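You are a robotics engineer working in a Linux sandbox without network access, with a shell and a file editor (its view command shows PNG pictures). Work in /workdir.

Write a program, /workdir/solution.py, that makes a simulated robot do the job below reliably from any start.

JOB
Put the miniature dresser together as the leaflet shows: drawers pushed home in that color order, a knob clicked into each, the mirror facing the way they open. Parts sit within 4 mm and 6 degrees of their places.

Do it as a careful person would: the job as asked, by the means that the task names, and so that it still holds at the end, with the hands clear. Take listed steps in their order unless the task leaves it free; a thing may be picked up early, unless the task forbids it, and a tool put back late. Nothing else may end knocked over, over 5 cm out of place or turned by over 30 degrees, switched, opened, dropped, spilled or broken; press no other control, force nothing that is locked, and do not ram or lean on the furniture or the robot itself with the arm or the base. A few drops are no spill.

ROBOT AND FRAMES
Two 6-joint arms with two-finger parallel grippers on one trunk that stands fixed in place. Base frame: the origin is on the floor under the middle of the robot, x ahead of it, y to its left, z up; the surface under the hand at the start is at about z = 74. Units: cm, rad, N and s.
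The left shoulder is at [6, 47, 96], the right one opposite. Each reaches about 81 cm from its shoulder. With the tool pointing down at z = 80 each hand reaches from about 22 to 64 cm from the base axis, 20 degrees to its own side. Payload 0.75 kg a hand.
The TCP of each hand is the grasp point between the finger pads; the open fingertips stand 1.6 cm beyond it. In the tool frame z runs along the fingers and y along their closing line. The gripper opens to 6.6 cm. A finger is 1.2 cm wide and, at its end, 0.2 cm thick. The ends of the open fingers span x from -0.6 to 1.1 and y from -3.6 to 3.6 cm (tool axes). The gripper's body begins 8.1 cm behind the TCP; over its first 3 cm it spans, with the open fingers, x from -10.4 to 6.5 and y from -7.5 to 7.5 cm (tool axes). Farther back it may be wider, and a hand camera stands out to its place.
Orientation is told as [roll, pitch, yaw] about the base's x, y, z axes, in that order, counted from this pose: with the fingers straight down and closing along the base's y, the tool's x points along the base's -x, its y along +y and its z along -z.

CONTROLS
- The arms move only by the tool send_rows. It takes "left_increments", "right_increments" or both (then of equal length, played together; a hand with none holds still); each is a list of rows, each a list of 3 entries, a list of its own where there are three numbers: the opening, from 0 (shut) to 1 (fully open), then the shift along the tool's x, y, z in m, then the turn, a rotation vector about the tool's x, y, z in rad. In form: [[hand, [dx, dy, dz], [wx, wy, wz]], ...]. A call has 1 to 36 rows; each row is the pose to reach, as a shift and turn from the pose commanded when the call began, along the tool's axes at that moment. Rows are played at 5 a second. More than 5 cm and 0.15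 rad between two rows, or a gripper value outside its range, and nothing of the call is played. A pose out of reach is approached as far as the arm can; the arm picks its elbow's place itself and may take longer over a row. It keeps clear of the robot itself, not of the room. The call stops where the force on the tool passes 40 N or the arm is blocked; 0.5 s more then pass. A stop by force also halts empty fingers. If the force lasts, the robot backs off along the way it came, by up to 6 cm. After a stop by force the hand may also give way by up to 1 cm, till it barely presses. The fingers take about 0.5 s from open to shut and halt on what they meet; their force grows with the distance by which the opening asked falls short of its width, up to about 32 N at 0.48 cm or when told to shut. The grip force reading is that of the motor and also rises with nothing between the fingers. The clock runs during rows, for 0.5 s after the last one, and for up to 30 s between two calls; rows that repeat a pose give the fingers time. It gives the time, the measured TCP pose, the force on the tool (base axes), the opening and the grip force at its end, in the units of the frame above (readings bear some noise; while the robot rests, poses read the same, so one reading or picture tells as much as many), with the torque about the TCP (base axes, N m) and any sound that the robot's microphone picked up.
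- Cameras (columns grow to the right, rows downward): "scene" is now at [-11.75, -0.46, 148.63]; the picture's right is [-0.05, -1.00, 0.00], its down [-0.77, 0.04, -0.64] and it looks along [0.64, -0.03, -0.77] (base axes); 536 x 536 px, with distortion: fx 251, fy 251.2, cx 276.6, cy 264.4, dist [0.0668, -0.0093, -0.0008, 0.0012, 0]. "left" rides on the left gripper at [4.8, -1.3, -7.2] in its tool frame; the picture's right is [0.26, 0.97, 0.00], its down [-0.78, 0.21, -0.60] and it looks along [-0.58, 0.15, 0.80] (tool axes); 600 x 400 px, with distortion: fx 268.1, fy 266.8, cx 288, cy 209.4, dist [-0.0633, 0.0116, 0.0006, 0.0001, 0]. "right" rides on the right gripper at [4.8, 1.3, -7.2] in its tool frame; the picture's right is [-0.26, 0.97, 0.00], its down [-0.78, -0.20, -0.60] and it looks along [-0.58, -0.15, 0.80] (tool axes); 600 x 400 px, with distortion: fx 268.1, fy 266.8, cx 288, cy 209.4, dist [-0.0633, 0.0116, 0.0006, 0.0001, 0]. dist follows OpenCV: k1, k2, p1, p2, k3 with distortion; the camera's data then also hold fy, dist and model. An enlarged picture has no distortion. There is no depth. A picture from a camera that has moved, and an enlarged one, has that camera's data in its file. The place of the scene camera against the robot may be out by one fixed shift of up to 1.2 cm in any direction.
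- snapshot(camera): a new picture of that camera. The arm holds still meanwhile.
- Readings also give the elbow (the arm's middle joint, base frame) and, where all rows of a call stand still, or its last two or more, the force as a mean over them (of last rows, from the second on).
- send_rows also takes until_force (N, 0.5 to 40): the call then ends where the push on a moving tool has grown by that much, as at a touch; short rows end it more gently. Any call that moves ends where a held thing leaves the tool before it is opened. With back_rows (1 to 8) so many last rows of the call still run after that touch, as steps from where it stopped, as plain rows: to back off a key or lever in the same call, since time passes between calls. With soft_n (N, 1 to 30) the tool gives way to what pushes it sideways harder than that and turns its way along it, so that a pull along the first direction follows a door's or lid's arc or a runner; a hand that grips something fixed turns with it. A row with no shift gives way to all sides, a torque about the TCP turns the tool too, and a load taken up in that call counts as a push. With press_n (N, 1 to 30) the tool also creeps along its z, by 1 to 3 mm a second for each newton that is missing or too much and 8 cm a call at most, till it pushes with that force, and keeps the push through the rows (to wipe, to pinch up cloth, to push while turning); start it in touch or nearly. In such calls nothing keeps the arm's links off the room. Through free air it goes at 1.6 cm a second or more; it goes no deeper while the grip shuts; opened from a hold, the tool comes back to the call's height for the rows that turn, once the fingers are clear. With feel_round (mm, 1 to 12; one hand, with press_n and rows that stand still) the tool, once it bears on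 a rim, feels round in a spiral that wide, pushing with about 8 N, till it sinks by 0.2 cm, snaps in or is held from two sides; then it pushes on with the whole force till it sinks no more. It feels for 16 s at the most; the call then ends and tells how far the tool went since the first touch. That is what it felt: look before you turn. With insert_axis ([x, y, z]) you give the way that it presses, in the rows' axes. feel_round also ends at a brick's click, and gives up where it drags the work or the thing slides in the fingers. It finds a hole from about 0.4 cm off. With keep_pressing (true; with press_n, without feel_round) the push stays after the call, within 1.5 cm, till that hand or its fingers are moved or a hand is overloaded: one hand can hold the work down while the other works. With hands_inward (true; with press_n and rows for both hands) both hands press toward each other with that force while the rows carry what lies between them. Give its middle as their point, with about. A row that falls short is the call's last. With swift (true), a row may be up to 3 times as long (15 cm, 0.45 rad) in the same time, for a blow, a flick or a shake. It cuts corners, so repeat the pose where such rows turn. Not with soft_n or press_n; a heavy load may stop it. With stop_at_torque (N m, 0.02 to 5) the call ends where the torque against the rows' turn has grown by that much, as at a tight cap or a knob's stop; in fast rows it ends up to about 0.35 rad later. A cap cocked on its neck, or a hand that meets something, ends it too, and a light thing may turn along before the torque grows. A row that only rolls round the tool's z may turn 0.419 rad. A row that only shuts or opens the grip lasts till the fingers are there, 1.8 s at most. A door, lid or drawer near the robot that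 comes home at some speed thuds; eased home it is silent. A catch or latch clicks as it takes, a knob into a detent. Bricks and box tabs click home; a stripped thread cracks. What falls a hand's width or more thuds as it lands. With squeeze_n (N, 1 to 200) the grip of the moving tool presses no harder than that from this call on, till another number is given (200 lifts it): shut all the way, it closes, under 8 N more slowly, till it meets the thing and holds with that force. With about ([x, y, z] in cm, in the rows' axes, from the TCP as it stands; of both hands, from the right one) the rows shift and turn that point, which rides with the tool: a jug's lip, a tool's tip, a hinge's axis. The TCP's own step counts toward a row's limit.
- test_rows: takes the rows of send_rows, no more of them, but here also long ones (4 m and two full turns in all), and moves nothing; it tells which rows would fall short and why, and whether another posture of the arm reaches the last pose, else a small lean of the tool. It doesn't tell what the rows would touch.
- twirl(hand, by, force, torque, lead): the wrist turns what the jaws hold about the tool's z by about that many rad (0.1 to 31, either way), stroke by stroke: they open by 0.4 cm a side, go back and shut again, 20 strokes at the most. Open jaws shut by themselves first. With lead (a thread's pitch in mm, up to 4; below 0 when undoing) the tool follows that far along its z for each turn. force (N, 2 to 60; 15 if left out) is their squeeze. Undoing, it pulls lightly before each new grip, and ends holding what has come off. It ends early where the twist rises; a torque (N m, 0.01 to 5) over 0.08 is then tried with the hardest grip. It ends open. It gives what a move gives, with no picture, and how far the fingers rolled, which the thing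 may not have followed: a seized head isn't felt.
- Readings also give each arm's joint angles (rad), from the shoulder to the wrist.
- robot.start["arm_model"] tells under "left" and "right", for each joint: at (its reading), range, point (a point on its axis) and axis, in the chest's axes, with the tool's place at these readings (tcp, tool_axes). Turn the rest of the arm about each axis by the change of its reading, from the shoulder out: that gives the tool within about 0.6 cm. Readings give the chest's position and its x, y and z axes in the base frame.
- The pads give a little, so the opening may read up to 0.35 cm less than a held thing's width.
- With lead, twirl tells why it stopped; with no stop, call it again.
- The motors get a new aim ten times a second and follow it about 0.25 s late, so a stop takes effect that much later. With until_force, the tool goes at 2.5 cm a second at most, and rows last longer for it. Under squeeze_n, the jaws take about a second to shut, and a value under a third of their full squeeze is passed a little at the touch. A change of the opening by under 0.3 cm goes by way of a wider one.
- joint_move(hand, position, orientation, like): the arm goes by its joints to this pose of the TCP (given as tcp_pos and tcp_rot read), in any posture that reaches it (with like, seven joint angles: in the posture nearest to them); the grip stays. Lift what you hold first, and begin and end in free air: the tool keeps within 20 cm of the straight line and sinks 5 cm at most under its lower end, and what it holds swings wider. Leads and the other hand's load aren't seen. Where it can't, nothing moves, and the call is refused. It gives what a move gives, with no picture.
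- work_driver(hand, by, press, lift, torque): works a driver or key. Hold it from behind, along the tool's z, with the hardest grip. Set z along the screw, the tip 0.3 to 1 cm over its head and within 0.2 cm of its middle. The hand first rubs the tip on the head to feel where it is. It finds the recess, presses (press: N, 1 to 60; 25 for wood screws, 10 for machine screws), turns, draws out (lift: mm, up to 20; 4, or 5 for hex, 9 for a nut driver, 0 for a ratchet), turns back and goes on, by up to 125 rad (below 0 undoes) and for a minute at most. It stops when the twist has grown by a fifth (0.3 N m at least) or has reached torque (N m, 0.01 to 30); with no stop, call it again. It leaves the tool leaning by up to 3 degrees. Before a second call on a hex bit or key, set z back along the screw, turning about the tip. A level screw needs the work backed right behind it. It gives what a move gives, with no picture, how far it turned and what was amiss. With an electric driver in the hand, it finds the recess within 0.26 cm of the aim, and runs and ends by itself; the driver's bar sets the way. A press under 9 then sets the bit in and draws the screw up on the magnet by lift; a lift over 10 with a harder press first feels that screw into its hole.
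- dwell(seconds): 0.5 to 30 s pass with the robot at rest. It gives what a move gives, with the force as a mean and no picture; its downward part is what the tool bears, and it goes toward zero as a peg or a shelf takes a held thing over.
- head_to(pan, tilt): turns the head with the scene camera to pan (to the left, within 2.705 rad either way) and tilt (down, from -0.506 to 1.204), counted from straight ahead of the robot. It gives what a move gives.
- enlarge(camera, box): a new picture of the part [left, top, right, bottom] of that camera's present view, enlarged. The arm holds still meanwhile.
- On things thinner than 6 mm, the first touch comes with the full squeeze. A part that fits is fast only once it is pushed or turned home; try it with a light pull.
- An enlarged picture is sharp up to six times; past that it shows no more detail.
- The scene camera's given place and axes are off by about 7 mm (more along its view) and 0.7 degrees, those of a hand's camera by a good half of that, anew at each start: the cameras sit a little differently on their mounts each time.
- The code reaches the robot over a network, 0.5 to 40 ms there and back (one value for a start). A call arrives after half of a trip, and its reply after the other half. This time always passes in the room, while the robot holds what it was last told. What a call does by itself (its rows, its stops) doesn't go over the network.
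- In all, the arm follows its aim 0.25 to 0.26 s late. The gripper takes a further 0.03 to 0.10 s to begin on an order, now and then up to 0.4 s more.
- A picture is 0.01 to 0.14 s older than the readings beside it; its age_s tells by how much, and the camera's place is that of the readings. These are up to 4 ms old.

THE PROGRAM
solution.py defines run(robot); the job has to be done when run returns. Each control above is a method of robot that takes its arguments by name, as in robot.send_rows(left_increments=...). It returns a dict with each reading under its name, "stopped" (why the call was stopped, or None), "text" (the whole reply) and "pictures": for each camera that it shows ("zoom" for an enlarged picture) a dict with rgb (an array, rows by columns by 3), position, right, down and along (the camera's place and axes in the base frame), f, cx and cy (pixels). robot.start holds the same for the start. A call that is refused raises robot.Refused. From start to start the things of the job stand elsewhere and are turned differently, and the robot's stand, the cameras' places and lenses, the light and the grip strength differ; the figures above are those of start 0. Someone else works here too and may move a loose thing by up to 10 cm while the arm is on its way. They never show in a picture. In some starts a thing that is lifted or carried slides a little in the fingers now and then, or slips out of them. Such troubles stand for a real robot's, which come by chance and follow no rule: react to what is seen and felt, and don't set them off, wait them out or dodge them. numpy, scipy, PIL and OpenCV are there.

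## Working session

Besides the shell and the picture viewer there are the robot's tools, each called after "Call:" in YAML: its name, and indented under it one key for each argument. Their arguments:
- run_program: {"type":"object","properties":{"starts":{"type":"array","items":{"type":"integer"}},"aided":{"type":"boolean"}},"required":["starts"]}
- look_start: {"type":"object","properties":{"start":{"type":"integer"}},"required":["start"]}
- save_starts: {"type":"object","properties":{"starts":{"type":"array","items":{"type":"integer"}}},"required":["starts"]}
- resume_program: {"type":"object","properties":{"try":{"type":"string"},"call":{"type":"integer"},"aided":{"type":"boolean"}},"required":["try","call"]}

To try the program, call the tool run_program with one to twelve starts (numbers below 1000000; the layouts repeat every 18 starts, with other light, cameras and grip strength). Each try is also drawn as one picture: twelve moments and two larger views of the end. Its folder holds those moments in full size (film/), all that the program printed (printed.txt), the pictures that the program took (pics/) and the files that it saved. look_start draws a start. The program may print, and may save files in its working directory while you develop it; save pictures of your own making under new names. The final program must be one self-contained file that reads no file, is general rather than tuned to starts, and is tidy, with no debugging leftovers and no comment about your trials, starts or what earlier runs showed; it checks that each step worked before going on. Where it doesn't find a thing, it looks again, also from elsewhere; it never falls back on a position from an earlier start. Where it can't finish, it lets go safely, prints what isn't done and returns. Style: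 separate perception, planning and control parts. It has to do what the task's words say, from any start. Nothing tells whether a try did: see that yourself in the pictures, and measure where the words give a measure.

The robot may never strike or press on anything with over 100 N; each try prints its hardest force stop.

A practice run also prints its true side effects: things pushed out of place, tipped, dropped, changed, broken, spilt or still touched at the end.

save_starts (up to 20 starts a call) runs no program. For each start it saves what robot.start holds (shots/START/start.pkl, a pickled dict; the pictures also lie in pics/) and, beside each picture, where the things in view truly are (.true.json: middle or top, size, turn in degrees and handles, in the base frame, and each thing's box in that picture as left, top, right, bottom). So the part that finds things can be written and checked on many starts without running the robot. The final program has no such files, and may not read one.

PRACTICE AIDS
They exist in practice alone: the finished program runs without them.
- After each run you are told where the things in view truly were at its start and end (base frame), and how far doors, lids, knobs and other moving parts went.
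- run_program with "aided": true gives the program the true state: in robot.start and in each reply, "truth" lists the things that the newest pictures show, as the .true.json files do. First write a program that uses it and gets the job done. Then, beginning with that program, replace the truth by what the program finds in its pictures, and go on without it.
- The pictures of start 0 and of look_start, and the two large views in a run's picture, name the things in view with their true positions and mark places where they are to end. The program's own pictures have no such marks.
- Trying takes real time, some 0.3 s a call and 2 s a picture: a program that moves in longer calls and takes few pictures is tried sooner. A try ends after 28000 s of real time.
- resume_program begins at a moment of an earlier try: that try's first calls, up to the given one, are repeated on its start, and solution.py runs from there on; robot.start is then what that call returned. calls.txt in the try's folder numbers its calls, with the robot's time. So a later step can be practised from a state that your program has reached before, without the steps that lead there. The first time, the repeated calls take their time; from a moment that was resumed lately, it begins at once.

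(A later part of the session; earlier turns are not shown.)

```bash
cd /workdir; sed -n 1,290p src/e_planning.py
```

```text
# ======================================================================================
# Planning: free space, grips and moves
# ======================================================================================

BACK_OFF = 4.5
CHASSIS_FRONT, CHASSIS_TOP, CHASSIS_MARGIN = 17.0, 83.0, 1.1
CHASSIS = Frame(np.eye(4), None, Shape("chassis", [block((-20, CHASSIS_FRONT), (-70, 70), (40, CHASSIS_TOP), ROBOT)]))
# What the robot keeps off its forearm, and what it keeps off its chassis: balls (x, y, z, radius) in the tool frame.
HAND_CORNERS = np.array([(-10.6, y, z, 0) for y in (-2.6, 2.6) for z in (-16, -10)] + [(0, y, -11.2, 0) for y in (-7.7, 7.7)])
HAND_BULK = np.array([(x, y, z, 0.5) for x, z in ((-10, -9.8), (-10, -11.4), (-10, -13), (-7, -15)) for y in (-2, 2)]
                     + [(0, y, z, 0.5) for y in (-7.2, 7.2) for z in (-8.5, -10.7)]
                     + [(0, 0, z, radius) for z, radius in ((0, 1.8), (-4.5, 2.6), (-13.5, 3.9), (-17, 3.7), (-20, 3.0))] + [(4.7, 0, -9, 1.5)])
SIGHT_LINE = np.linspace((4.8, 0, -7.2), PINCH, 7)[1:5]


def hand_balls(width):
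    """The hand as balls (x, y, z, radius) in the tool frame; the fingers are points along their edges."""
    sections = np.vstack([(1.65, -0.35, 1.0, 0.0, 0.25), FINGER_SECTIONS[1:]])[::-1]
    balls = []
    for z in (1.65, 0.8, 0.0, -1.0, -2.0, -3.2, -4.6, -6.2):
        low, high, inner, outer = (np.interp(z, sections[:, 0], sections[:, k]) for k in range(1, 5))
        balls += [(x, side * (width / 2 + y), z, 0) for side in (-1, 1)
                  for x, y in ((low, inner), (high, inner), (low, outer), (high, outer), ((low + high) / 2, outer))]
    balls += [(x, y, -10, 2.3) for x, y in ((-1.2, 6), (0.3, 6), (-2.2, 3.8), (0.8, 4), (-3.5, 1.5), (1.5, 1.5)) for y in (-y, y)]
    balls += [(0, 0, z, 4.2) for z in (-13.5, -17, -20)]
    balls += [(x, y, z, 2.5) for x, z in ((-5.5, -12.5), (-9.3, -11.8), (-9.3, -14.2), (4.7, -9)) for y in (-1.2, 1.2)]
    return np.array(balls, float)


def arm_balls(model, postures, carried):
    """Centres (..., n, 3) and radii of the balls that ride on the tool, followed by those of the forearm."""
    elbow, wrist, tool, _ = model.links(postures)
    forearm = elbow[..., None, :] + np.linspace(0, 0.87, 8)[:, None] * (wrist - elbow)[..., None, :]
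    return np.concatenate([apply_each(tool, carried[:, :3]), forearm], -2), np.r_[carried[:, 3], np.full(8, 4.0)]


def skin(bodies, spacing=2.4):
    """Points all over the boxes of some bodies."""
    points = []
    for body in bodies:
        for low, high in body.shape.boxes:
            counts = np.ceil((high - low) / spacing).astype(int) + 1
            grid = np.stack(np.meshgrid(*(np.linspace(a, b, n) for a, b, n in zip(low, high, counts))), -1).reshape(-1, 3)
            points.append(apply(body.world, grid[((grid == low) | (grid == high)).any(1)]))
    points = np.vstack(points)
    return points[np.unique(np.rint(points / (0.3 * spacing)), axis=0, return_index=True)[1]]


def strain(model, postures, give=0.0):
    """A cost that is near 0 for easy postures, rises toward the robot's own limits and is infinite beyond them.

    The limits keep some room in hand, of which `give` (rad) may be used up.
    """
    margin = np.minimum(postures - JOINT_LOW, JOINT_HIGH - postures)
    elbow, wrist, tool, _ = Kinematics.links(model, postures)
    corners, bulk = (apply_each(tool, balls[:, :3]) for balls in (HAND_CORNERS, HAND_BULK))
    corners, back = corners - wrist[..., None, :], unit(elbow - wrist)[..., None, :]
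    apart = np.linalg.norm(corners - back * np.maximum((corners * back).sum(-1, keepdims=True), 0), axis=-1).min(-1) - 4
    outside = np.maximum(bulk[..., ::2] - (CHASSIS_FRONT, CHASSIS_TOP) - CHASSIS_MARGIN, 0)
    apart = np.minimum(apart, 2 * (np.linalg.norm(outside, axis=-1) - HAND_BULK[:, 3]).min(-1))
    cost = np.exp(-np.maximum(margin, 0) / (0.1, 0.1, 0.25, 0.1, 0.15, 0.1)) @ (2, 2, 6, 2, 2, 2) + np.exp(-np.maximum(apart, 0))
    return np.where((margin > -give).all(-1) & (apart > -10 * give), cost, np.inf)


class Space:
    """The room that one arm has among some bodies and the other arm, with a finger opening and perhaps a load."""

    def __init__(self, model, bodies, width, other=None, load=None):
        self.model, self.other = model, other
        self.obstacles = Obstacles([*bodies, CHASSIS])
        self.carried = hand_balls(width)
        if load is not None:
            self.carried = np.vstack([self.carried, np.insert(load, 3, 0, 1)])

    def gaps(self, postures):
        """How far the whole arm, and how far its bulky parts, stay from the bodies."""
        centres, radii = arm_balls(self.model, postures, self.carried)
        gaps = self.obstacles.distance(centres) - radii
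        return np.array([gaps.min(-1), gaps[..., radii > 0].min(-1)])

    def clearance(self, postures):
        """How far the arm stays from the bodies and from the other arm."""
        centres, radii = arm_balls(self.model, postures, self.carried)
        nearest = (self.obstacles.distance(centres) - radii).min(-1)
        if self.other is not None:
            for centre, radius in zip(*self.other):
                if np.linalg.norm(np.clip(centre, centres.min((0, 1)), centres.max((0, 1))) - centre) < 14:
                    nearest = np.minimum(nearest, (np.linalg.norm(centres - centre, axis=-1) - radii).min(-1) - radius - 1)
        return nearest

    def dense(self, corners, step=3.0, turn_step=0.115):
        """Postures along straight joint moves through the corners, near enough together to be rows."""
        path = [corners[0]]
        for start, end in zip(corners, corners[1:]):
            shares = np.linspace(0, 1, 25)
            tools = self.model.tool(start + shares[:, None] * (end - start))
            cosines = (np.einsum("nij,nij->n", tools[1:, :3, :3], tools[:-1, :3, :3]) - 1) / 2
            lengths = np.maximum(np.linalg.norm(np.diff(tools[:, :3, 3], axis=0), axis=1) / step, np.arccos(np.clip(cosines, -1, 1)) / turn_step)
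            lengths = np.r_[0, np.cumsum(np.maximum(lengths, np.abs(end - start).max() / 24 / 0.2) + 1e-6)]
            marks = np.linspace(0, lengths[-1], math.ceil(lengths[-1]) + 1)[1:]
            path += list(start + np.interp(marks, lengths, shares)[:, None] * (end - start))

    def free(self, path, ends, margin):
        """Whether a path keeps the margin, and stays above low clutter, except as it leaves and nears its ends."""
        tools, strained = self.model.tool(path), np.isinf(strain(self.model, path))
        away = [np.linalg.norm(tools[:, :3, 3] - tools[k, :3, 3], axis=1) for k in (0, -1)]
        if (strained & (away[0] > 5 * strained[0])).any():
            return False
        aside = np.min([np.linalg.norm(tools[:, :2, 3] - tools[k, :2, 3], axis=1) for k in (0, -1)], 0)
        lowest = (tools[:, 2, :3] @ self.carried[:, :3].T - self.carried[:, 3]).min(1) + tools[:, 2, 3]
        if ((lowest < TABLE + CLUTTER_HEIGHT) & (aside > 4)).any():
            return False
        needed = np.minimum(margin, np.minimum(*(end - 0.2 + 0.15 * distance for end, distance in zip(ends, away))))
        return all((self.clearance(path[k::3]) >= needed[k::3]).all() for k in range(min(3, len(path))))

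    def raised(self, posture):
        """Postures above and behind this one."""
        tool = self.model.tool(posture)
        inward = unit((self.model.shoulder - tool[:3, 3]) * (1, 1, 0))
        steps = [Z * 5, Z * 10, Z * 16, -tool[:3, 2] * 6, -tool[:3, 2] * 12, Z * 10 + inward * 4, Z * 18 + inward * 8, Z * 26 + inward * 12]
        postures, reached = self.model.solve(np.array([shift(*step) @ tool for step in steps]))
        nearby = [q for q in postures[reached] if np.abs(q - posture).max() < 1.2]
        return nearby + [posture - (0, lean, 0, 0, 0, 0) for lean in (0.2, 0.45) if len(nearby) < 5]

    def route(self, start, goal, margins=(2.5, 1.3)):
        """A free path of postures from start to goal, or None."""
        ends = self.clearance(np.array([start, goal]))
        options = [[q for q in (start, a, b, goal) if q is not None]
                   for a in [None, *self.raised(start)] for b in [None, *self.raised(goal)]]
        random = np.random.default_rng(0)
        for corners in [options[k] for k in random.integers(len(options), size=160)]:
            middle = (corners[1] + corners[-2]) / 2 + random.normal((0, -0.3, 0, 0, 0, 0), (0.3, 0.25, 0.3, 0.4, 0.4, 0.4))
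            options.append(corners[:len(corners) // 2] + [middle] + corners[len(corners) // 2:])
        options.sort(key=lambda corners: np.linalg.norm(np.diff(corners, axis=0) * (1, 1, 1, 0.4, 0.5, 0.3), axis=1).sum() + 0.15 * len(corners))
        for margin in margins:
            for corners in options:
                path = self.dense(corners)
                if self.free(path, ends, margin):
                    return path
        return None

    def straight(self, tools):
        """The postures for a row of tool poses, or None if the arm cannot run through them."""
        postures, reached = self.model.solve(np.array(tools))
        smooth = len(tools) < 2 or np.abs(np.diff(postures, axis=0)).max() < 0.6
        return postures if reached.all() and smooth and np.isfinite(strain(self.model, postures)).all() else None


class Grip:
    """A way to hold a part: the tool's pose in the part's frame, the width held and the opening to come with."""

    def __init__(self, tool, width, opening, cost):
        self.tool, self.width, self.opening, self.cost = tool, width, opening, cost


def pinches(spots, closing, approach, tilts, width, opening, depth=0.7, view=0.4, cost=0.0):
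    """Grips at these spots, leaning about the closing line. `view` is the cost of having the camera on the lower side."""
    grips = []
    for spot, tilt, side in itertools.product(spots, np.radians(tilts), (-1, 1)):
        along = turn(closing * tilt) @ approach
        tool = frame(along, np.cross(side * closing, along))
        tool[:3, 3] = spot - tool[:3, :3] @ (PINCH[0], 0, PINCH[2] - depth)
        lower = np.sign(round(tool[:3, 0] @ approach, 3))
        grips.append(Grip(tool, width, opening, cost + 0.8 * tilt ** 2 + 0.5 * (abs(view) + view * lower)))
    return grips


def edge_pinches(spots, closing, approach, tilts, width, opening, cost=0.0):
    """Grips in which the fingertips reach as far as the spots, along the approach, and no farther."""
    return [grip for tilt in tilts for grip in pinches(np.array(spots) - approach * 0.5 * abs(math.sin(math.radians(tilt))),
                                                       closing, approach, [tilt], width, opening, 0.0, cost=cost)]


def grips_of(shape):
    """All the ways in which a part of this shape may be held, but for its symmetry."""
    some, many = range(-45, 46, 15), range(-70, 71, 10)
    if shape is SHELF:
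        return (pinches([(0, 2.2 - DEPTH / 2, 0)], Z, Y, range(-30, 31, 10), 0.5, 2.2)
                + pinches([(0, 1.3 - DEPTH / 2, 0)], Z, Y, range(-45, 46, 5), 0.5, 2.2, cost=0.8))
    if shape is KNOB:
        return (pinches([(0, 0, 1.25)], X, -Z, range(-40, 41, 10), 1.7, 3.0, 0.45, -0.6)
                + pinches([(0, 0, 1.25)], X, -Z, [-70, -60, -50, 50, 60, 70], 1.7, 3.0, 0.36, -0.6)
                + pinches([(0, 0, 1.2)], X, -Z, [-150, -135, -120, -105, 105, 120, 135, 150], 1.7, 3.0, 0.25, -0.6)
                + pinches([(0, 0, 0.59)], Z, X, [0], 2.76, 4.4, 0.45, cost=4))
    if shape is TOP:
        return [grip for tilt in range(-60, 61, 10) for grip in edge_pinches([(0, BOSS_Y, PLATE + 0.18 + abs(tilt) / 300)], Y, -Z, [tilt], 2.3, 4.2)]
    if shape is MIRROR:
        return pinches([(0, 0, 6.6)], Y, -Z, many, 0.75, 2.6) + pinches([(0, 0, 4.63)], X, -Z, many, 5.8, 6.6, 0.3, cost=2)
    if shape is CARCASS:
        walls = (-5.86, 5.86)
        deep = pinches([(x, FRONT, z + DRAWER_PLAY / 3) for x in walls for z in BAYS[1:3]], X, Y, (-30, -15, -8, 0, 8, 15, 30), 0.88, 3.0, 3.4, 0)
        for grip in deep:
            grip.tool = grip.tool @ shift(x=0.25)
        return (deep + pinches([(x, FRONT + 1.5, z) for x in walls for z in BAYS[1:3]], X, Y, (-45, 45), 0.88, 3.0, view=0)
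                + pinches([(x, 0, CROWN - 1.5) for x in walls], X, -Z, some, 0.88, 3.0, view=0)
                + pinches([(0, BACK + 0.25, CROWN - 1.5)], Y, -Z, some, 0.5, 2.6, view=0))
    flat = turn(X * -FINGER_TAPER)
    grips = pinches([(0, 1.5, -0.07)], flat @ Z, flat @ Y, range(-30, 31, 10), 3.8, 5.8)
    grips += edge_pinches([(0, 0.6, 0)], Z, Y, range(-30, 31, 10), 4.0, 5.8, 3.0)
    for pitch in np.radians([10, 18]):
        grips += pinches([(0, 0.3 + 2.3 * pitch, 0)], turn(X * pitch) @ Z, turn(X * pitch) @ Y, range(-30, 31, 15), 4.1, 6.2, cost=3.5 + 15 * pitch)
    for tilt, y, z in ((40, 4.5, 1.0), (45, 4.0, 1.0), (45, 4.3, 0.7), (50, 3.6, 1.0), (50, 4.15, 0.45), (55, 3.25, 1.0), (55, 3.9, 0.2), (60, 3.6, 0.1)):
        grips += pinches([(x, y, z) for x in (-5, 5)], X, Y, [-tilt], 0.4, 2.2, view=1.0, cost=0.5 * y + 2 * z - 2)
    grips += pinches([(x, 4.5, 1.0) for x in (-5, 5)], X, -Z, (-45, -15, 15), 0.4, 2.2, cost=2)
    return grips + [grip for side in (-1, 1) for grip in pinches([(4.6 * side, 0.6, 0)], Z, Y, [45 * side], 4.0, 5.8, 0.3, cost=4)]


def pokes_of(shape):
    """Poses of the shut fingers just in front of a shelf or a drawer."""
    pokes = []
    for x in (0, -2.4, 2.4, -3.6, 3.6):
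        spot = [(x, shape.low[1] - 0.25, 0.05 if shape is SHELF else -0.7)]
        pokes += edge_pinches(spot, Z, Y, range(-30, 31, 10), 0, 0, abs(x))
        if shape is SHELF:
            for down in turn(X * -0.4), turn(X * -0.6):
                pokes += edge_pinches(spot, down @ Z, down @ Y, range(-30, 31, 10), 0, 0, abs(x) + 0.5)
        else:
            pokes += edge_pinches(spot, X, Y, (-30, -40, -50), 0, 0, abs(x))
    return pokes


def twins_of(shape):
    """The turns that leave a shape as it is."""
    if shape is SHELF:
        return np.array([np.eye(4)] + [spin(axis, np.pi) for axis in (X, Y, Z)])
    if shape is KNOB:
        return np.array([spin(Z, angle) for angle in np.arange(16) * np.pi / 8])
    return np.eye(4)[None]


class Place:
    """A pose for a part, perhaps in a hole or slot of a base. It gets there by a straight stroke from the direction `out`."""

    def __init__(self, world, stroke, cost=0.0, out=Z, base=None):
        self.world, self.cost, self.out, self.lift, self.base = world, cost, out, shift(*(stroke * out)), base


class Seat:
    """Where a part is to sit in another. Heights count from there, along the way by which the part comes out."""

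    # Per shape: the direction out, the heights of the first touch and of letting go, and how far in it is surely inside.
    KINDS = {SHELF: (-Y, BACK - FRONT, 0, 0.25), TOP: (Z, 0.77, 0, 0.39), KNOB: (Z, PEG, 0, 0.39), MIRROR: (Z, TAB, 0, 0.6),
             **dict.fromkeys(DRAWERS, (-Y, BACK - FRONT + OVERHANG, 5.6, 1.5))}
    AIMS = ((0, 0), (0, 0), (0, 0.12), (0, -0.12), (0.12, 0), (-0.12, 0))

    def __init__(self, base, local, shape, twin=np.eye(4)):
        self.frame, self.shape, self.base = Frame(local @ twin, base), shape, base
        while self.base.parent is not None:
            self.base = self.base.parent
        out, self.depth, self.release, sure = self.KINDS[shape]
        self.depth = SLOT_DEPTH if base.shape is RACK else self.depth
        out = np.rint(out @ twin[:3, :3])
        self.tip, self.inside, self.allowance = frame(out, X, out * (shape.hull @ out).min()), self.depth - sure, np.zeros(3)

    @property
    def out(self):
        return (self.frame.world @ self.tip)[:3, 2]

    def place(self, cost=0.0):
        return Place(self.pose(self.release), self.depth + 2.0 - self.release, cost, self.out)

    def pose(self, height, x=0.0, y=0.0, yaw=0.0, tilt=0.0):
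        """The part's pose with its tip this high over the seat; x runs along the part's width.

        A drawer enters the middle of its bay and then sinks onto the shelf.
        """
        y += np.interp(height, (4.5, 7.5), (0, DRAWER_PLAY / 2)) * (self.shape in DRAWERS)
        return self.frame.world @ self.tip @ shift(x, y, height) @ spin(Z, yaw) @ spin(Y, tilt) @ inverse(self.tip)

    def offset(self, part):
        """Shift and turn of a part's tip from its seated pose."""
        return difference(inverse(self.pose(0) @ self.tip) @ part.world @ self.tip, np.eye(4))

    def way_in(self, attempt):
        """The offsets at which the part is measured and at which it is aimed, and the stages that then lead it inside.

        A stage has its offsets, and the point along the part's width that has to be inside after it. A shelf goes
        in corner by corner, the first from within the carcass, and a wiggle makes each find its groove. The other
        parts go round in small circles; those with round pegs first try it straight.
        """
        depth, (x, y) = self.depth, self.AIMS[attempt]
        if self.shape is SHELF:
            tilt, corner, shares = 0.07, SHELF.high[0], np.linspace(0, 1, 33)
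            wiggle = np.sin(8 * np.pi * shares) * np.interp(shares, (0, 0.4, 0.8, 1), (0.2, 0.4, 0.4, 0.2)) * (1.3 if attempt else 1) / corner
            first = [(depth + h, x - 0.6, y, yaw, tilt) for h, yaw in zip(np.linspace(0.6, -0.12, 8), wiggle)]
            first += [(depth - 0.12, x - 0.45 + 0.75 * done, y, yaw, tilt) for done, yaw in zip(shares, wiggle)]
            second = [(depth - 0.25 - 0.7 * done, x + 0.1 + 0.2 * done, y - corner * yaw, yaw, tilt) for done, yaw in zip(shares, wiggle / 2)]
```

```bash
cd /workdir; sed -n 290,560p src/e_planning.py
```

```text
            second = [(depth - 0.25 - 0.7 * done, x + 0.1 + 0.2 * done, y - corner * yaw, yaw, tilt) for done, yaw in zip(shares, wiggle / 2)]
            return (depth + 1.3, x - 0.6, y, 0, tilt), (depth + 0.7, x - 0.6, y, 0, tilt), [(first, corner), (second, -corner)]
        turns = np.linspace(0, 3, 25)
        circle = np.exp(2j * np.pi * turns)
        if self.shape in DRAWERS:
            way = [(8.6 - 0.3 * done, x + spot.real, y + 0.7 * spot.imag) for done, spot in zip(turns, np.minimum(0.1 + 0.1 * turns, 0.28) * circle)]
            return (depth + 0.45, x, y), (depth - 0.5, x, y), [([(8.9, x, y), *way, (7.65,), (7.6,)], 0)]
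        way = [(depth - 0.15 - 0.08 * done, x + spot.real, y + spot.imag) for done, spot in zip(turns, np.minimum(0.1 * turns, 0.2) * circle)]
        way = way if attempt or self.shape is MIRROR else way[:1]
        way = [(depth, x, y), *way, *((h, x, y) for h in np.linspace(depth - 0.4, self.inside - 0.35, 3))]
        return (depth + 0.75, x, y), (depth + 0.15, x, y), [(way, 0)]


class Move:
    """One pick and place. The grip refers to the part's pose `start`, and to the place's pose turned by `twin`."""

    def __init__(self, arm, grip, start, place, twin, last):
        self.arm, self.grip, self.start, self.place, self.twin, self.last = arm, grip, start, place, twin, last
        self.end = place.world @ twin


class MovePlanner:
    """Chooses arm and grip for bringing a part to one of some places, by way of other places if need be."""

    REGRIP = 4.0

    def __init__(self, scene, arms, part, grips=None):
        self.part, self.arms, self.twins = part, arms, twins_of(part.shape)
        self.family = scene.family(part) or [part]
        self.others = [body for body in scene.solids() if body not in self.family]
        own = Obstacles(self.family)
        self.grips = []
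        for grip in grips or grips_of(part.shape):
            balls = hand_balls(grip.opening)
            if part is arms[0].held or (own.distance(apply(part.world @ grip.tool, balls[:, :3])) - balls[:, 3]).min() > 0.05:
                self.grips.append(grip)
        self.tools = np.array([grip.tool for grip in self.grips])

    def postures(self, place):
        """Postures at the grip, backed off and lifted: (arm, grip, twin, 3, 6)."""
        tools = (place.world @ self.twins)[None] @ self.tools[:, None]
        stages = np.stack([tools, tools @ shift(z=-BACK_OFF), place.lift @ tools], -3)
        return np.array([arm.model.solve(stages)[0] for arm in self.arms])

    def reach_costs(self, place):
        postures = self.postures(place)
        costs = np.array([strain(arm.model, q).max(-1) for arm, q in zip(self.arms, postures)])
        costs[np.ptp(postures, axis=-2).max(-1) > 1.0] = np.inf
        if self.part.shape is CARCASS:
            tools = place.world @ self.tools @ shift(*PINCH)
            lever = np.abs((np.cross(apply(place.world, CARCASS_WEIGHT) - tools[:, :3, 3], Z) * tools[:, :3, 1]).sum(1))
            costs += np.where(lever < 6, 0.2 * lever ** 2, np.inf)[:, None]
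        return costs

    def room_costs(self, place, costs):
        """The reach costs, raised for grips that are tight or blocked, that have failed, or in which the hand's camera is blind."""
        postures, tools = self.postures(place), (place.world @ self.twins)[None] @ self.tools[:, None]
        costs += 3 * (Obstacles(self.others).distance(apply_each(tools, SIGHT_LINE)).min(-1) < 0.5)
        for a, arm in enumerate(self.arms):
            for tool in arm.failed_grips:
                costs[a] += 10 * (np.abs((tools - tool) * (1, 1, 1, 0.2)).max((-1, -2)) < 0.25)
            for opening in {grip.opening for grip in self.grips}:
                chosen = np.isfinite(costs[a]) & np.array([grip.opening == opening for grip in self.grips])[:, None]
                if chosen.any():
                    room, beside_bulk = Space(arm.model, self.others, opening).gaps(postures[a][chosen]).min(-1)
                    costs[a][chosen] += np.where(room > 0.08, 1.5 * np.exp(-np.maximum(room, 0) / 0.5) + 2.5 * np.exp(-np.maximum(beside_bulk, 0)), np.inf)
        return costs

    def taking_costs(self):
        """What it costs to take the part where it is: (arm, grip)."""
        start = Place(self.part.world, 3.0)
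        return self.room_costs(start, self.reach_costs(start)).min(-1)

    def effort(self, place=None):
        """The cost of the best grip that takes the part where it is and, if a place is given, suits that too."""
        costs = self.taking_costs() + [grip.cost for grip in self.grips]
        return (costs if place is None else costs + self.room_costs(place, self.reach_costs(place)).min(-1)).min()

    def touches(self, place):
        """The arms and grips with which the part can be reached at a place, best first."""
        costs = self.room_costs(place, self.reach_costs(place))[..., 0] + [grip.cost for grip in self.grips]
        costs += 0.3 * np.linalg.norm(self.postures(place)[:, :, 0, 0] - [[arm.q] for arm in self.arms], axis=-1)
        order = np.argsort(costs, axis=None)[:np.isfinite(costs).sum()]
        return [(self.arms[a], self.grips[g]) for a, g in zip(*np.unravel_index(order, costs.shape))]

    def onward(self, places, last):
        """The moves of a part that is held already, best first."""
        costs = np.array([self.room_costs(place, self.reach_costs(place))[0, 0] + place.cost for place in places]).ravel()
        for k in np.argsort(costs)[:np.isfinite(costs).sum()]:
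            place, twin = divmod(k, len(self.twins))
            yield Move(self.arms[0], self.grips[0], self.part.world, places[place], self.twins[twin], last)

    def moves(self, goals, stops, lift, setbacks):
        """The first moves of the best plans, best first. After setbacks other grips get their chance."""
        places = [Place(self.part.world, lift), *goals, *stops]
        full = np.array([self.reach_costs(place) for place in places])
        extra = np.array([place.cost for place in places])
        grip_costs = np.tile([grip.cost for grip in self.grips], len(self.arms))
        grip_costs += setbacks * np.random.default_rng(setbacks).random(len(grip_costs))
        is_goal, checked = np.array([place in goals for place in places]), set()
        while True:
            table = full.min(-1).reshape(len(places), -1)
            remaining, rounds = np.where(is_goal, extra, np.inf), []
            for _ in range(3 if stops else 1):
                arrival = table + remaining[:, None]
                arrival[0] = np.inf
                totals = table + arrival.min(0) + grip_costs
                rounds.append((totals.argmin(1), arrival.argmin(0)))
                remaining = np.where(is_goal, extra, totals.min(1) + self.REGRIP + extra)
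            if not np.isfinite(remaining[0]):
                return
            chain = [0]
            for best_grip, best_place in reversed(rounds):
                if not is_goal[chain[-1]]:
                    chain.append(best_place[best_grip[chain[-1]]])
            if set(chain) <= checked:
                a, g = divmod(rounds[-1][0][0], len(self.grips))
                first, second = (self.twins[full[k, a, g].argmin()] for k in chain[:2])
                yield Move(self.arms[a], self.grips[g], self.part.world @ first, places[chain[1]], second, bool(is_goal[chain[1]]))
                full[chain[1], a, g] = np.inf
            for k in set(chain) - checked:
                full[k] = self.room_costs(places[k], full[k])
                checked.add(k)


def swing(space, hull, grip, start, end):
    """Tool poses that carry the carcass low over the bench between two resting poses, never face down; or None."""
    random = np.random.default_rng(0)
    whole = turn_vector(end[:3, :3] @ start[:3, :3].T)
    turns = [whole] + [whole - 2 * np.pi * unit(whole)] * (norm(whole) > 2.2)
    first, final = (apply(matrix, CARCASS.centre)[:2] for matrix in (start, end))
    plans = [(0.3 * height + 0.1 * norm(aside) + abs(share - 0.5), vector, height, (first + final) / 2 + aside, share)
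             for vector in turns for height in (2.0, 4.0, 7.0, 11.0)
             for aside, share in [(np.zeros(2), 0.5), *zip(random.normal(0, 6, (40, 2)), random.choice([0, 0.15, 0.35, 0.5, 0.65, 0.85, 1], 40))]]
    for _, vector, height, via, share in sorted(plans, key=lambda plan: plan[0]):
        keys = np.array([(*first, 0, 0), (*first, 0, height), (*via, share, height), (*final, 1, height), (*final, 1, 2.0)])
        poses = []
        for a, b in zip(keys, keys[1:]):
            count = math.ceil(max(norm(b[:2] - a[:2]) / 1.6, abs(b[3] - a[3]) / 1.0, abs(b[2] - a[2]) * norm(vector) / 0.08))
            for x, y, done, lifted in np.linspace(a, b, count + 1)[1:]:
                rotation = turn(vector * done) @ start[:3, :3]
                middle = rotation @ CARCASS.centre
                poses.append(pose(rotation, (x - middle[0], y - middle[1], TABLE + lifted - (hull @ rotation[2]).min())))
        poses = np.array(poses)
        postures = space.straight(poses @ grip.tool)
        if postures is not None and (poses[:, 2, 1] < max(0.06, start[2, 1] + 0.01)).all():
            needed = np.minimum(1.2, space.clearance(postures[:1])[0] - 0.3 + 0.2 * np.arange(len(poses)))
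            if all((space.clearance(postures[k::4]) > needed[k::4]).all() for k in range(min(4, len(poses)))):
                return poses
    return None


def viewpoints(space, mount, target, distances=(16, 21, 27)):
    """Free postures from which the hand's camera sees a point in the upper half of its picture, easiest first."""
    tools = []
    aim = turn(X * -0.25)
    for distance, rise, bearing, roll in itertools.product(distances, (45, 62, 80), range(0, 360, 30), range(0, 360, 45)):
        rise, bearing, roll = np.radians([rise, bearing, roll])
        sight = -np.array([math.cos(rise) * math.cos(bearing), math.cos(rise) * math.sin(bearing), math.sin(rise)])
        tools.append(frame(sight, np.cross(sight, Z), target - distance * sight) @ spin(Z, roll) @ pose(aim) @ inverse(mount))
    postures = space.model.solve(np.array(tools))[0]
    costs = strain(space.model, postures) + 0.1 * np.abs(postures[:, [3, 5]]).sum(1)
    order = np.argsort(costs)[:min(240, np.isfinite(costs).sum())]
    return postures[order][space.clearance(postures[order]) > 3.0] if len(order) else postures[:0]


def spots_shown(scene, camera, spots):
    """Which of the spots a hand's camera at this pose shows, near enough and clear of its fingers."""
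    x, y, z = apply(inverse(camera), spots).T
    return (np.abs(x) < 0.8 * z) & (y > -0.65 * z) & (y < 0.05 * z) & (z < 36) & scene.in_sight(camera[:3, 3], spots)


class Site:
    """The strip of bench, up to the sill, where the dresser is built.

    The carcass first lies there with its feet toward the robot. Then it stands facing the robot, far
    enough from the chassis for a hand to reach the lowest drawer.
    """

    WIDTH, LYING_LENGTH, STAND_X = 14.0, 24.0, 45.5
    DRESSER = Shape("dresser", [block((-7.5, 7.5), (-6, 6.5), (0, CROWN + PLATE), UNKNOWN)])

    def __init__(self, x, y):
        self.x, self.y = x, y

    def lying(self):
        return resting(CARCASS, CARCASS.stances[1][0], -np.pi / 2, (self.x + CARCASS.centre[2], self.y))

    def standing(self, x=STAND_X, yaw=0.0):
        return resting(CARCASS, Z, yaw - np.pi / 2, (x, self.y))

    def dresser(self):
        return Frame(self.standing(), None, self.DRESSER)

    def distance(self, points, length=60.0):
        outside = np.abs(points[..., :2] - (self.x + length / 2, self.y)) - (length / 2, self.WIDTH / 2)
        return np.linalg.norm(np.maximum(outside, 0), axis=-1)

    def covers(self, part, length=60.0):
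        return self.distance(skin([part], 1.0), length).min() < 1.8

    def blockers(self, scene, arms):
        """The loose parts that lie on the site, or that could not be taken once the dresser stands there."""
        def hemmed_in(part):
            planner = MovePlanner(scene, arms, part)
            planner.others = [body for body in planner.others if not body.under(scene.carcass)]
            without = planner.effort()
            planner.others.append(self.dresser())
            return planner.effort() > without + (2 if part.shape is KNOB else 4)

        return [part for part in scene.loose() if part in scene.drawers + scene.knobs and (self.covers(part) or hemmed_in(part))]

    @classmethod
    def choose(cls, scene, arms):
        """The site that the arms reach best and that takes the least clearing."""
        fixtures = skin([body for body in (scene.rack, scene.holder, scene.top) if body in scene.known])
        shelves = MovePlanner(scene, arms[1:], Frame(np.eye(4), None, SHELF))
        grip_costs = [grip.cost for grip in shelves.grips]
        removal = {part: min(20, MovePlanner(scene, arms, part).effort())
                   for part in scene.loose() if part in scene.drawers + scene.knobs}
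        best = (np.inf, None)
        for x, y in itertools.product(np.arange(19.0, 33), np.arange(-14.0, 18)):
            site = cls(x, y)
            plinth = np.c_[np.full(5, x + 2.5), y + np.linspace(-7, 7, 5)]
            if site.distance(fixtures).min() < 1.8 or x + cls.LYING_LENGTH > scene.sill.world[0, 3] - 3 or scene.room_at(plinth).min() < 0.4:
                continue
            farthest = Place(shift(y=2) @ site.lying() @ SHELF_SEATS[-1], 11)
            cost = 0.15 * abs(y) + min(90, 5 * (shelves.reach_costs(farthest)[0].min(-1) + grip_costs).min())
            cost += sum(2 + removal[part] * site.covers(part, cls.LYING_LENGTH) for part in removal if site.covers(part))
            best = min(best, (cost, site), key=lambda entry: entry[0])
        return best[1]


def free_places(scene, part, seed=0, site=None, count=70):
    """Some places where a part can rest, on the bare bench or on the rack, and off the site if one is given.

    A knob is laid on its side, or let go aslant so that it tips onto it.
    """
    shape = part.shape
    others = Obstacles([body for body in scene.known + scene.clutter if not body.under(part) and body not in (scene.bench, scene.rack)])
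    spots = np.vstack([part.middle[:2], scene.CELLS[::2, ::2][scene.room_at(scene.CELLS[::2, ::2]) > 2.5]])
    spots = np.insert(spots, 2, 0, 1)
    if shape is not KNOB:
        spots = np.vstack([spots, apply(shift(z=-TABLE) @ scene.rack.world, [(x, y, RACK_HEIGHT) for x in (-1, 1, 3) for y in (-1.5, 0, 1.5)])])
    ups = [shape.stances[2 * (shape is KNOB)][0]]
    if shape in DRAWERS and part.world[2, 2] > 0.9:
        ups.append(shape.stances[1][0])
    if shape is KNOB and site is not None:
        ups.append(unit((1, 0, 0.6)))
    turned = [resting(shape, up, yaw, (0, 0)) for up in ups for yaw in np.arange(12) * np.pi / 6]
    worlds = np.array([shift(*spot) @ world for spot in spots for world in turned])
    points = apply_each(worlds, apply(inverse(part.world), skin([part], 3.0)))
    off_rack = Obstacles([scene.rack]).distance(points)
    on_rack = (points[..., 2].min(1) > TABLE + 1) & (off_rack < 0.3).any(1)
    allowed = on_rack | ((scene.room_at(points).min(1) > 0.8) & (off_rack.min(1) > 1.0))
    allowed &= Obstacles(scene.clutter).distance(points).min(1) > 4
    if site is not None:
        allowed &= (site.distance(points).min(1) > 2.5) & (Obstacles([site.dresser()]).distance(points).min(1) > 7) & ~on_rack
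    worlds, rooms = worlds[allowed], others.distance(points[allowed]).min(1)
    costs = np.where(rooms > 1.0, 4 * np.exp(-rooms / 2.5) + 0.03 * np.linalg.norm(worlds[:, :3, 3] - part.middle, axis=1), np.inf)
    costs += 0.3 * np.maximum(worlds[:, 0, 3] - scene.sill.world[0, 3] + 11, 0)
    order = np.argsort(costs + 6 * np.random.default_rng(seed).random(len(costs)))[:min(count, np.isfinite(costs).sum())]
    return [Place(worlds[k], 3.0, costs[k] + (shape is KNOB) * (4 + 5 * abs(worlds[k, 2, 2]))) for k in order]


def free_seats(scene, part):
    """The empty holes of the holder for a knob, or the empty slots of the rack for a shelf or the mirror."""
    base = scene.holder if part.shape is KNOB else scene.rack
    worlds = holder_places(base) if part.shape is KNOB else [base.world @ slot for slot in rack_slots(part.shape)]
    taken = [other.world[:2, 3] for other in scene.loose() if other is not base]
    return [Place(world, 3.4, base=base) for world in worlds if base in scene.known and all(norm(spot - world[:2, 3]) > 2 for spot in taken)]
```

```bash
cd /workdir; cat src/f_control.py
```

```text
# ======================================================================================
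# Control: the arms and the cameras
# ======================================================================================

class Setback(Exception):
    """A step did not go as planned; the scene has to be looked at anew."""


class NoPlan(Setback):
    """There is no way to move a part as things stand."""


class Calibration(Kinematics):
    """Where the hand truly is for given joint readings, learnt from its camera by a Kalman filter.

    The state holds the joints' offsets, a shift of the shoulder, an offset at the fingertips and a
    local error, which fades as the arm moves on.
    """

    JOINTS, BASE, TIP, LOCAL = slice(0, 6), slice(6, 9), slice(9, 15), slice(15, 21)
    SPREAD = np.r_[0.02, 0.02, 0.02, 0.045, 0.045, 0.045, 1.0, 1.0, 0.4, [0.12] * 3, [0.008] * 3, [0.14] * 3, [0.006] * 3]

    def __init__(self, side, chest):
        super().__init__(side, chest)
        self.state, self.doubt = np.zeros(21), np.diag(self.SPREAD ** 2)

    def corrections(self):
        tip, local = self.state[self.TIP], self.state[self.LOCAL]
        return pose(turn(tip[3:]), tip[:3]), turn(local[3:]), local[:3] + self.state[self.BASE]

    def links(self, q):
        elbow, wrist, tool, axes = super().links(q + self.state[self.JOINTS])
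        tip, rotation, step = self.corrections()
        tool = tool @ tip
        tool[..., :3, :3], tool[..., :3, 3] = rotation @ tool[..., :3, :3], tool[..., :3, 3] + step
        return elbow + step, wrist + step, tool, axes

    def solve(self, tool):
        tip, rotation, step = self.corrections()
        tool = np.array(tool, float)
        tool[..., :3, :3], tool[..., :3, 3] = rotation.T @ tool[..., :3, :3], tool[..., :3, 3] - step
        q = super().solve(tool @ inverse(tip))[0] - self.state[self.JOINTS]
        return q, ((q > JOINT_LOW) & (q < JOINT_HIGH)).all(-1)

    def slopes(self, q):
        return np.hstack([self.jacobian(q), np.eye(6, 3), np.kron(np.eye(2), self.tool(q)[:3, :3]), np.eye(6)])

    def covariance(self, q, slack=0.0):
        slopes = self.slopes(q)
        return slopes @ self.doubt @ slopes.T + np.diag((slack * self.SPREAD[self.LOCAL]) ** 2)

    def drift(self, travel):
        """The joints have moved by so much (rad)."""
        kept = np.ones(21)
        kept[self.LOCAL] = math.exp(-travel / 0.8)
        self.state, self.doubt = self.state * kept, self.doubt * np.outer(kept, kept) + np.diag(self.SPREAD ** 2 * (1 - kept ** 2))

    def loosen(self, factor):
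        """Something, such as a load, may have bent the arm by this many times the local error."""
        self.doubt[self.LOCAL, self.LOCAL] += np.diag((factor * self.SPREAD[self.LOCAL]) ** 2)

    def observe(self, q, tool, covariance):
        """Take over a fit that began from this filter's own pose and covariance."""
        expected = self.covariance(q)
        gain = self.doubt @ self.slopes(q).T @ np.linalg.inv(expected)
        self.state = self.state + gain @ difference(tool, self.tool(q))
        self.state[self.LOCAL] += difference(tool, self.tool(q))
        self.doubt = self.doubt - gain @ (expected - covariance) @ gain.T


class Servos:
    """How far each joint stays behind its aim, from weight and friction; refined after every free move."""

    # Per joint (mrad): friction, friction per N m, sag per N m, offset.
    PRIOR = np.array([(4.5, 0, 0, 0), (6, 1.5, -2.7, 0), (5, 1.0, -2.7, 0), (5, 0, -9, 0), (3.5, 0, -6, 0), (6, 0, 0, 0)], float)
    SPREAD = np.array([(1.5, 0, 0, 1), (2, 0.6, 0.6, 2), (2, 0.6, 0.6, 2), (2, 2, 3, 1), (1.5, 1, 2, 1), (2, 0, 0, 1)], float)

    def __init__(self, motors):
        self.motors, self.load = motors, 0.0
        self.values, self.doubts = self.PRIOR.copy(), np.array([np.diag(spread ** 2) for spread in self.SPREAD])

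    def features(self, q, ways):
        elbow, wrist, tool, axes = self.motors.links(q)
        shoulder = self.motors.shoulder
        pivots, torques = np.array([shoulder, shoulder, elbow, wrist, wrist, wrist]), np.zeros(6)
        for mass, centre, joints in ((0.8, 0.2 * shoulder + 0.8 * elbow, 2), (0.7, (elbow + wrist) / 2, 3),
                                     (0.9, wrist + 9 * tool[:3, 2], 5), (self.load, tool[:3, 3], 5)):
            torques[:joints] += (axes * np.cross(centre - pivots, -0.098 * mass * Z)).sum(1)[:joints]
        return np.c_[ways, ways * np.abs(torques), torques, np.ones(6)]

    def lag(self, q, ways):
        return (self.features(q, ways) * self.values).sum(1) / 1000

    def learn(self, q, ways, lags, joints):
        features = self.features(q, ways)
        for j in np.flatnonzero(joints):
            miss, pull = 1000 * lags[j] - features[j] @ self.values[j], self.doubts[j] @ features[j]
            if abs(miss) < 12:
                gain = pull / (features[j] @ pull + 1.5 ** 2)
                self.values[j] += gain * miss
                self.doubts[j] += np.diag(self.SPREAD[j] ** 2) * 0.003 - np.outer(gain, pull)


class Arm:
    """One arm. It is told true tool poses or joint postures, and keeps frames of its parts up to date."""

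    OPEN = 6.6

    def __init__(self, robot, side):
        self.robot, self.side = robot, side
        chest = robot.start["chest position"]
        self.motors, self.model = Kinematics(side, chest), Calibration(side, chest)
        self.servos = Servos(self.motors)
        self.hand = Frame(np.eye(4), None, PALM)
        self.fingers = {way: Frame(np.eye(4), self.hand, shape) for way, shape in FINGERS.items()}
        self.limbs = [Frame(np.eye(4), None, LIMB) for _ in range(2)]
        self.q, self.snaps = self.motors.from_reading(robot.start[side + "_joint angles"]), 0
        self.read(robot.start)
        self.mount = inverse(self.motors.tool(self.q)) @ camera_pose(robot.start["pictures"][side])
        self.camera = Frame(self.mount, self.hand, LENS)
        self.bodies = [self.hand, self.camera, *self.fingers.values(), *self.limbs]
        self.aim, self.ways, self.opening = self.q.copy(), np.zeros(6), self.OPEN
        self.held = self.grip = self.pinched = self.refuge = None
        self.palettes, self.failed_grips = [], []

    @property
    def tool(self):
        return self.hand.world

    def read(self, reply):
        """Take the posture from the tool pose as read, which is finer than the joint angles as read."""
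        self.reply, self.width = reply, reply[self.side + "_gripper_width"]
        self.snaps += any(word in str(reply.get("heard")) for word in ("snap", "click"))
        rotation = Rotation.from_euler("xyz", reply[self.side + "_tcp_rot"]).as_matrix() @ TOOL_DOWN
        q, coarse = self.motors.solve(pose(rotation, reply[self.side + "_tcp_pos"]))[0], self.motors.from_reading(reply[self.side + "_joint angles"])
        q = q if np.abs(q - coarse).max() < 0.02 else coarse
        self.model.drift(norm((q - self.q) * (1, 1, 1, 0.6, 0.6, 0.6)))
        self.q = q
        self.place_frames()

    def place_frames(self):
        elbow, wrist, self.hand.local, _ = self.model.links(self.q)
        for way, finger in self.fingers.items():
            finger.local = shift(y=way * self.width / 2)
        for limb, start, end in zip(self.limbs, (self.model.shoulder, elbow), (elbow, wrist)):
            limb.local = frame(end - start, (0.01, 0.02, 1), start)

    def palette_for(self, palette):
        """A picture's own palette, unless it has none or shade has made it unlike the usual one of this camera."""
        self.palettes += [palette] * (palette is not None)
        usual = sorted(self.palettes, key=lambda each: each.gain[1])[len(self.palettes) // 3] if self.palettes else None
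        return palette if palette and palette.gain[1] < 1.5 * usual.gain[1] else usual

    def balls(self):
        centres, radii = arm_balls(self.model, self.q, hand_balls(self.width))
        chosen = (radii > 0) | (np.arange(len(radii)) % 10 == 4) | (np.arange(len(radii)) % 10 == 9)
        return centres[chosen], np.maximum(radii[chosen], 1.2)

    def synchronise(self):
        """Make the pose that rows count from a known one."""
        tool = self.motors.tool(self.aim)
        orientation = Rotation.from_matrix(tool[:3, :3] @ TOOL_DOWN).as_euler("xyz")
        self.read(self.robot.joint_move(hand=self.side, position=tool[:3, 3].tolist(), orientation=orientation.tolist(),
                                        like=self.motors.to_reading(self.aim).tolist()))

    def rows(self, aims):
        """Rows through these aims, with more put in where two lie too far apart; and the aims of all rows."""
        back, rows, reached = inverse(self.motors.tool(self.aim)), [], [self.aim]
        for aim in aims:
            distance, angle = gap(self.motors.tool(aim), self.motors.tool(reached[-1]))
            reached += list(np.linspace(reached[-1], aim, int(max(distance / 4.6, angle / 0.14)) + 2)[1:])
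        for tool in back @ self.motors.tool(np.array(reached[1:])):
            rows.append([min(1.0, self.opening / self.OPEN), (tool[:3, 3] / 100).tolist(), turn_vector(tool).tolist()])
        return rows, reached[1:]

    def play(self, aims, **options):
        """Send the motors through these aims. Gives the reason if the robot stopped on the way."""
        while len(aims):
            rows, aims = self.rows(aims)
            reply = self.robot.send_rows(**{self.side + "_increments": rows[:36]}, **options)
            self.aim, aims = aims[:36][-1], aims[36:]
            self.read(reply)
            short = any("out of reach" in key for key in reply)
            if reply["stopped"] or short:
                self.aim, self.ways = self.q.copy(), np.zeros(6)
                if short:
                    self.synchronise()
                return reply["stopped"] or "a pose is out of reach"
        return None

    def aims_for(self, postures):
        """Aims that lead the joints through these postures in spite of their lag."""
        aims, last = [], self.q.copy()
        for q in postures:
            moving = np.abs(q - last) > 6e-4
            self.ways, last = np.where(moving, np.sign(q - last), self.ways), np.where(moving, q, last)
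            aims.append(q + self.servos.lag(q, self.ways))
        return aims

    def follow(self, postures, free=True, **options):
        """Move through the postures. In free air a stop is a setback, and the servos' lag is learnt."""
        postures = np.vstack([self.q, postures])
        aims = self.aims_for(postures[1:])
        stopped = self.play(aims + aims[-1:], **options)
        if stopped and free:
            raise Setback(f"the {self.side} arm stopped: {stopped}")
        if free:
            lately = postures[-1] - postures[max(0, len(postures) - 4)]
            self.servos.learn(self.q, self.ways, self.aim - self.q, lately * self.ways > 0.008)
        return stopped

    def through(self, tools, **options):
        """Move through tool poses. A small lack of reach is put up with; at a larger one the move ends in a setback."""
        postures = np.clip(self.model.solve(np.array(tools))[0], JOINT_LOW - 0.05, JOINT_HIGH + 0.05)
        misses = np.linalg.norm((self.model.tool(postures) - tools)[:, :3, 3], axis=1)
        jumps = np.abs(np.diff(np.vstack([self.q, postures]), axis=0)).max(1)
        count = np.minimum.accumulate((misses < 1.0) & (jumps < 0.8)).sum()
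        stopped = self.follow(postures[:count], **options) if count else None
        if count < len(postures):
            raise Setback(f"the {self.side} arm cannot reach a pose")
        return stopped

    def withdraw(self, step=0.8):
        """Go straight to the refuge, as far as the arm can."""
        if self.refuge is not None:
            with suppress(Setback):
                self.straight(self.refuge, step, free=False)
        self.refuge = None

    def straight(self, tool, step=2.0, **options):
        return self.through(line(self.tool, tool, step, 0.05 * step), **options)

    def set_fingers(self, opening, squeeze=200):
        """Open or shut the fingers and wait till they rest."""
        self.opening = opening
        for _ in range(3):
            before = self.width
            self.play([self.aim], squeeze_n=squeeze)
            if abs(self.width - before) < 0.1 or abs(self.width - opening) < 0.15:
                break


def camera_pose(picture):
    return pose(Rotation.from_matrix(np.c_[picture["right"], picture["down"], picture["along"]]).as_matrix(), picture["position"])


class Eyes:
    """Takes pictures, and brings the scene and the arms' calibration into line with them."""

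    HEAD = (0.0, 0.9)
    FIELD = np.array([(x, y, TABLE) for x in (20, 62) for y in (-46, 46)] + [(56, 0, TABLE + 24), (15, 0, TABLE)], float)

    def __init__(self, robot, scene, arms):
        self.robot, self.scene, self.arms = robot, scene, arms
        self.robot_bodies = [body for arm in arms for body in arm.bodies]
        self.lenses, self.finger_views = dict(robot.start["pictures"]), {}
        self.camera = self.palette = None

    def scenery(self):
        return self.scene.known + self.robot_bodies

    def box(self, name, camera, points, margin):
        """The corners of these points' patch in a camera's plain picture."""
        lens, local = self.lenses[name], apply(inverse(camera.world), points)
        plane = local[:, :2] / np.maximum(local[:, 2:], 1)
        radial = np.minimum((plane ** 2).sum(1, keepdims=True), 1.5)
        pixels = plane * (1 + lens["dist"][0] * radial + lens["dist"][1] * radial ** 2) * lens["f"] + (lens["cx"], lens["cy"])
        return pixels.min(0) - margin, pixels.max(0) + margin

    def enlarged(self, name, low, high, most=6.0):
        size = np.array(self.lenses[name]["rgb"].shape[1::-1])
        half = size / 2 * np.clip(((high - low) / size).max(), 1 / most, 1)
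        middle = np.clip((low + high) / 2, half, size - half)
        return self.robot.enlarge(camera=name, box=[int(v) for v in np.rint(np.r_[middle - half, middle + half])])["pictures"]["zoom"]

    def face_bench(self):
        self.robot.head_to(pan=self.HEAD[0], tilt=self.HEAD[1])
        self.robot.dwell(seconds=0.6)
        self.camera = Frame(camera_pose(self.robot.snapshot(camera="scene")["pictures"]["scene"]))

    def panorama(self):
        low, high = self.box("scene", self.camera, self.FIELD, 4)
        side = high[1] - low[1]
        lefts = np.linspace(low[0], high[0] - side, math.ceil((high[0] - low[0]) / (0.96 * side)))
        view = View(stitch([self.enlarged("scene", np.array([left, low[1]]), np.array([left + side, high[1]])) for left in lefts]), self.camera)
        if self.palette is None:
            spots = np.stack(np.meshgrid(np.arange(25, 50), np.arange(-35, 36), [TABLE]), -1).reshape(-1, 1, 3)
            self.palette = Palette.of_bench(view.sample(view.project(spots)[0])[:, 0])
        view.palette = self.palette
        return view

    def close_up(self, points):
        return View(self.enlarged("scene", *self.box("scene", self.camera, points, 5)), self.camera, self.palette)

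    def hand_view(self, arm, points=None):
        if points is None:
            picture = self.robot.snapshot(camera=arm.side)["pictures"][arm.side]
        else:
            picture = self.enlarged(arm.side, *self.box(arm.side, arm.camera, points, 25), most=2.5)
        view = View(picture, arm.camera)
        grid = pixel_grid((8, 8), view.size - 8, 16).reshape(-1, 2)
        bench = (cast(arm.camera.world[:3, 3], view.rays(grid), self.scenery())[2] == BENCH) & (self.scene.room_at(view.on_level(grid, TABLE)) > 1.5)
        palette = Palette.of_bench(view.sample(grid[bench, None])[:, 0]) if bench.sum() > 60 else None
        view.palette = arm.palette_for(palette)
        return view

    def survey(self):
        """Look over the whole bench with the scene camera."""
        scene, view = self.scene, self.panorama()
        if scene.rack in scene.known:
            scene.check(view, self.robot_bodies)
            scene.search(view, self.robot_bodies, self.close_up, unusual=True)
        elif scene.find_rack(view, self.robot_bodies):
            scene.search(view, self.robot_bodies, self.close_up)
            scene.adjust(view, self.robot_bodies)
            for rider in (scene.mirror, *scene.shelves):
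                rider.attach(None)
        scene.map_bench(view, self.robot_bodies)
        if scene.carcass in scene.loose() and scene.carcass.world[2, 2] > 0.99 and any(map(scene.home, scene.bays)):
            scene.check_front(self.close_up(apply(scene.carcass.world, CARCASS.hull)), self.robot_bodies)

    def search_by_hand(self, arm):
        fit = self.look(arm)
        self.scene.search(fit.views[0] if fit else self.hand_view(arm), self.robot_bodies, partial(self.hand_view, arm), unusual=True)

    def find_fingers(self, arm):
        """Measure where the hand's camera sits from how it sees the open fingers before several backgrounds.

        Tells whether that is done: when the fit is borne out, or more pictures are not likely to help.
        """
        view = self.hand_view(arm)
        views = self.finger_views.setdefault(arm, [View(self.lenses[arm.side], arm.camera, view.palette)])
        views.append(view)
        fingers, arm.camera.local = list(arm.fingers.values()), arm.mount
        freedom = Freedom(arm.camera, (0.35, 0.35, 0.5), 0.4, arm.camera.world, arm.camera.world[:3, 3])
        fit = Fit(views, fingers, [freedom], fingers).restart(16, (26, 12, 6))
        return min(fit.match(finger)[0] for finger in fingers) > 0.8 or len(views) > 3

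    def marks(self, fit, freedoms):
        """For the hand and the first two free frames: below 0 where a fit is wrong, from 1 up where it is good.

        Colours that odd light may account for keep a fit from being good, but do not make it wrong.
        """
        edges, strokes = fit.match(view=fit.views[0])
        marks = np.full(3, np.inf)
        if strokes > 10:
            marks[0] = (edges - 0.55) / 0.15
        for k, freedom in enumerate(freedoms[:2], 1):
            poor, good = (0.5, 0.72) if freedom.node.shape.radius > 5 else (0.37, 0.58)
            bodies = self.scene.family(freedom.node)
            if (score := quality(fit, *bodies)) is not None:
                score = score if score > poor else min(quality(fit, *bodies, tolerance=3.0), poor + 0.01)
                marks[k] = (score - poor) / (good - poor)
        return marks if np.isfinite(marks).any() else -marks

    def look(self, arm, freedoms=(), close=None, detail=None):
        """Fit the hand, and other free frames, to the hand's camera and perhaps to the scene camera's close-up.

        `close` and `detail` are the points that the scene camera and the hand's camera are to enlarge. A poor
        fit is tried again with wider freedoms. If none is borne out, nothing changes and the result is None.
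        """
        views = [self.hand_view(arm, detail)] + ([self.close_up(close)] if close is not None else [])
        arm.model.loosen(0.25)
        trials = [(0, 1, None)] + [(0, 3, jump) for freedom in freedoms[:1] for jump in (None, *freedom.jumps)] + [(4, 2, None)]
        best, settled = (-np.inf, None, None, None), False
        for slack, spread, jump in trials:
            if jump is not None and settled:
                continue
            hand = Freedom(arm.hand, covariance=arm.model.covariance(arm.q, slack), pivot=arm.tool[:3, 3])
            loose = [freedom.widened(spread, None if k else jump) for k, freedom in enumerate(freedoms)]
            fit = Fit(views, self.scene.anchors(), [hand, *loose], self.scenery()).solve()
            marks = self.marks(fit, freedoms)
            if marks.min() > 0:
                score = np.minimum(marks, 1.5)[np.isfinite(marks)].sum() - 0.2 * (spread > 1) - 0.15 * (jump is not None)
                best = max(best, (score, fit, fit.values, slack), key=lambda entry: entry[0])
            for freedom in (hand, *freedoms):
                freedom.set(np.zeros(6))
            settled |= marks.min() > 0 and marks[1] > 1
            if marks.min() > 1:
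                break
        _, fit, values, slack = best
        if fit is not None:
            fit.set(values)
            root = fit.freedoms[0].root
            arm.model.loosen(slack)
            arm.model.observe(arm.q, arm.tool, root @ fit.covariance[:6, :6] @ root.T)
            arm.place_frames()
        return fit
```

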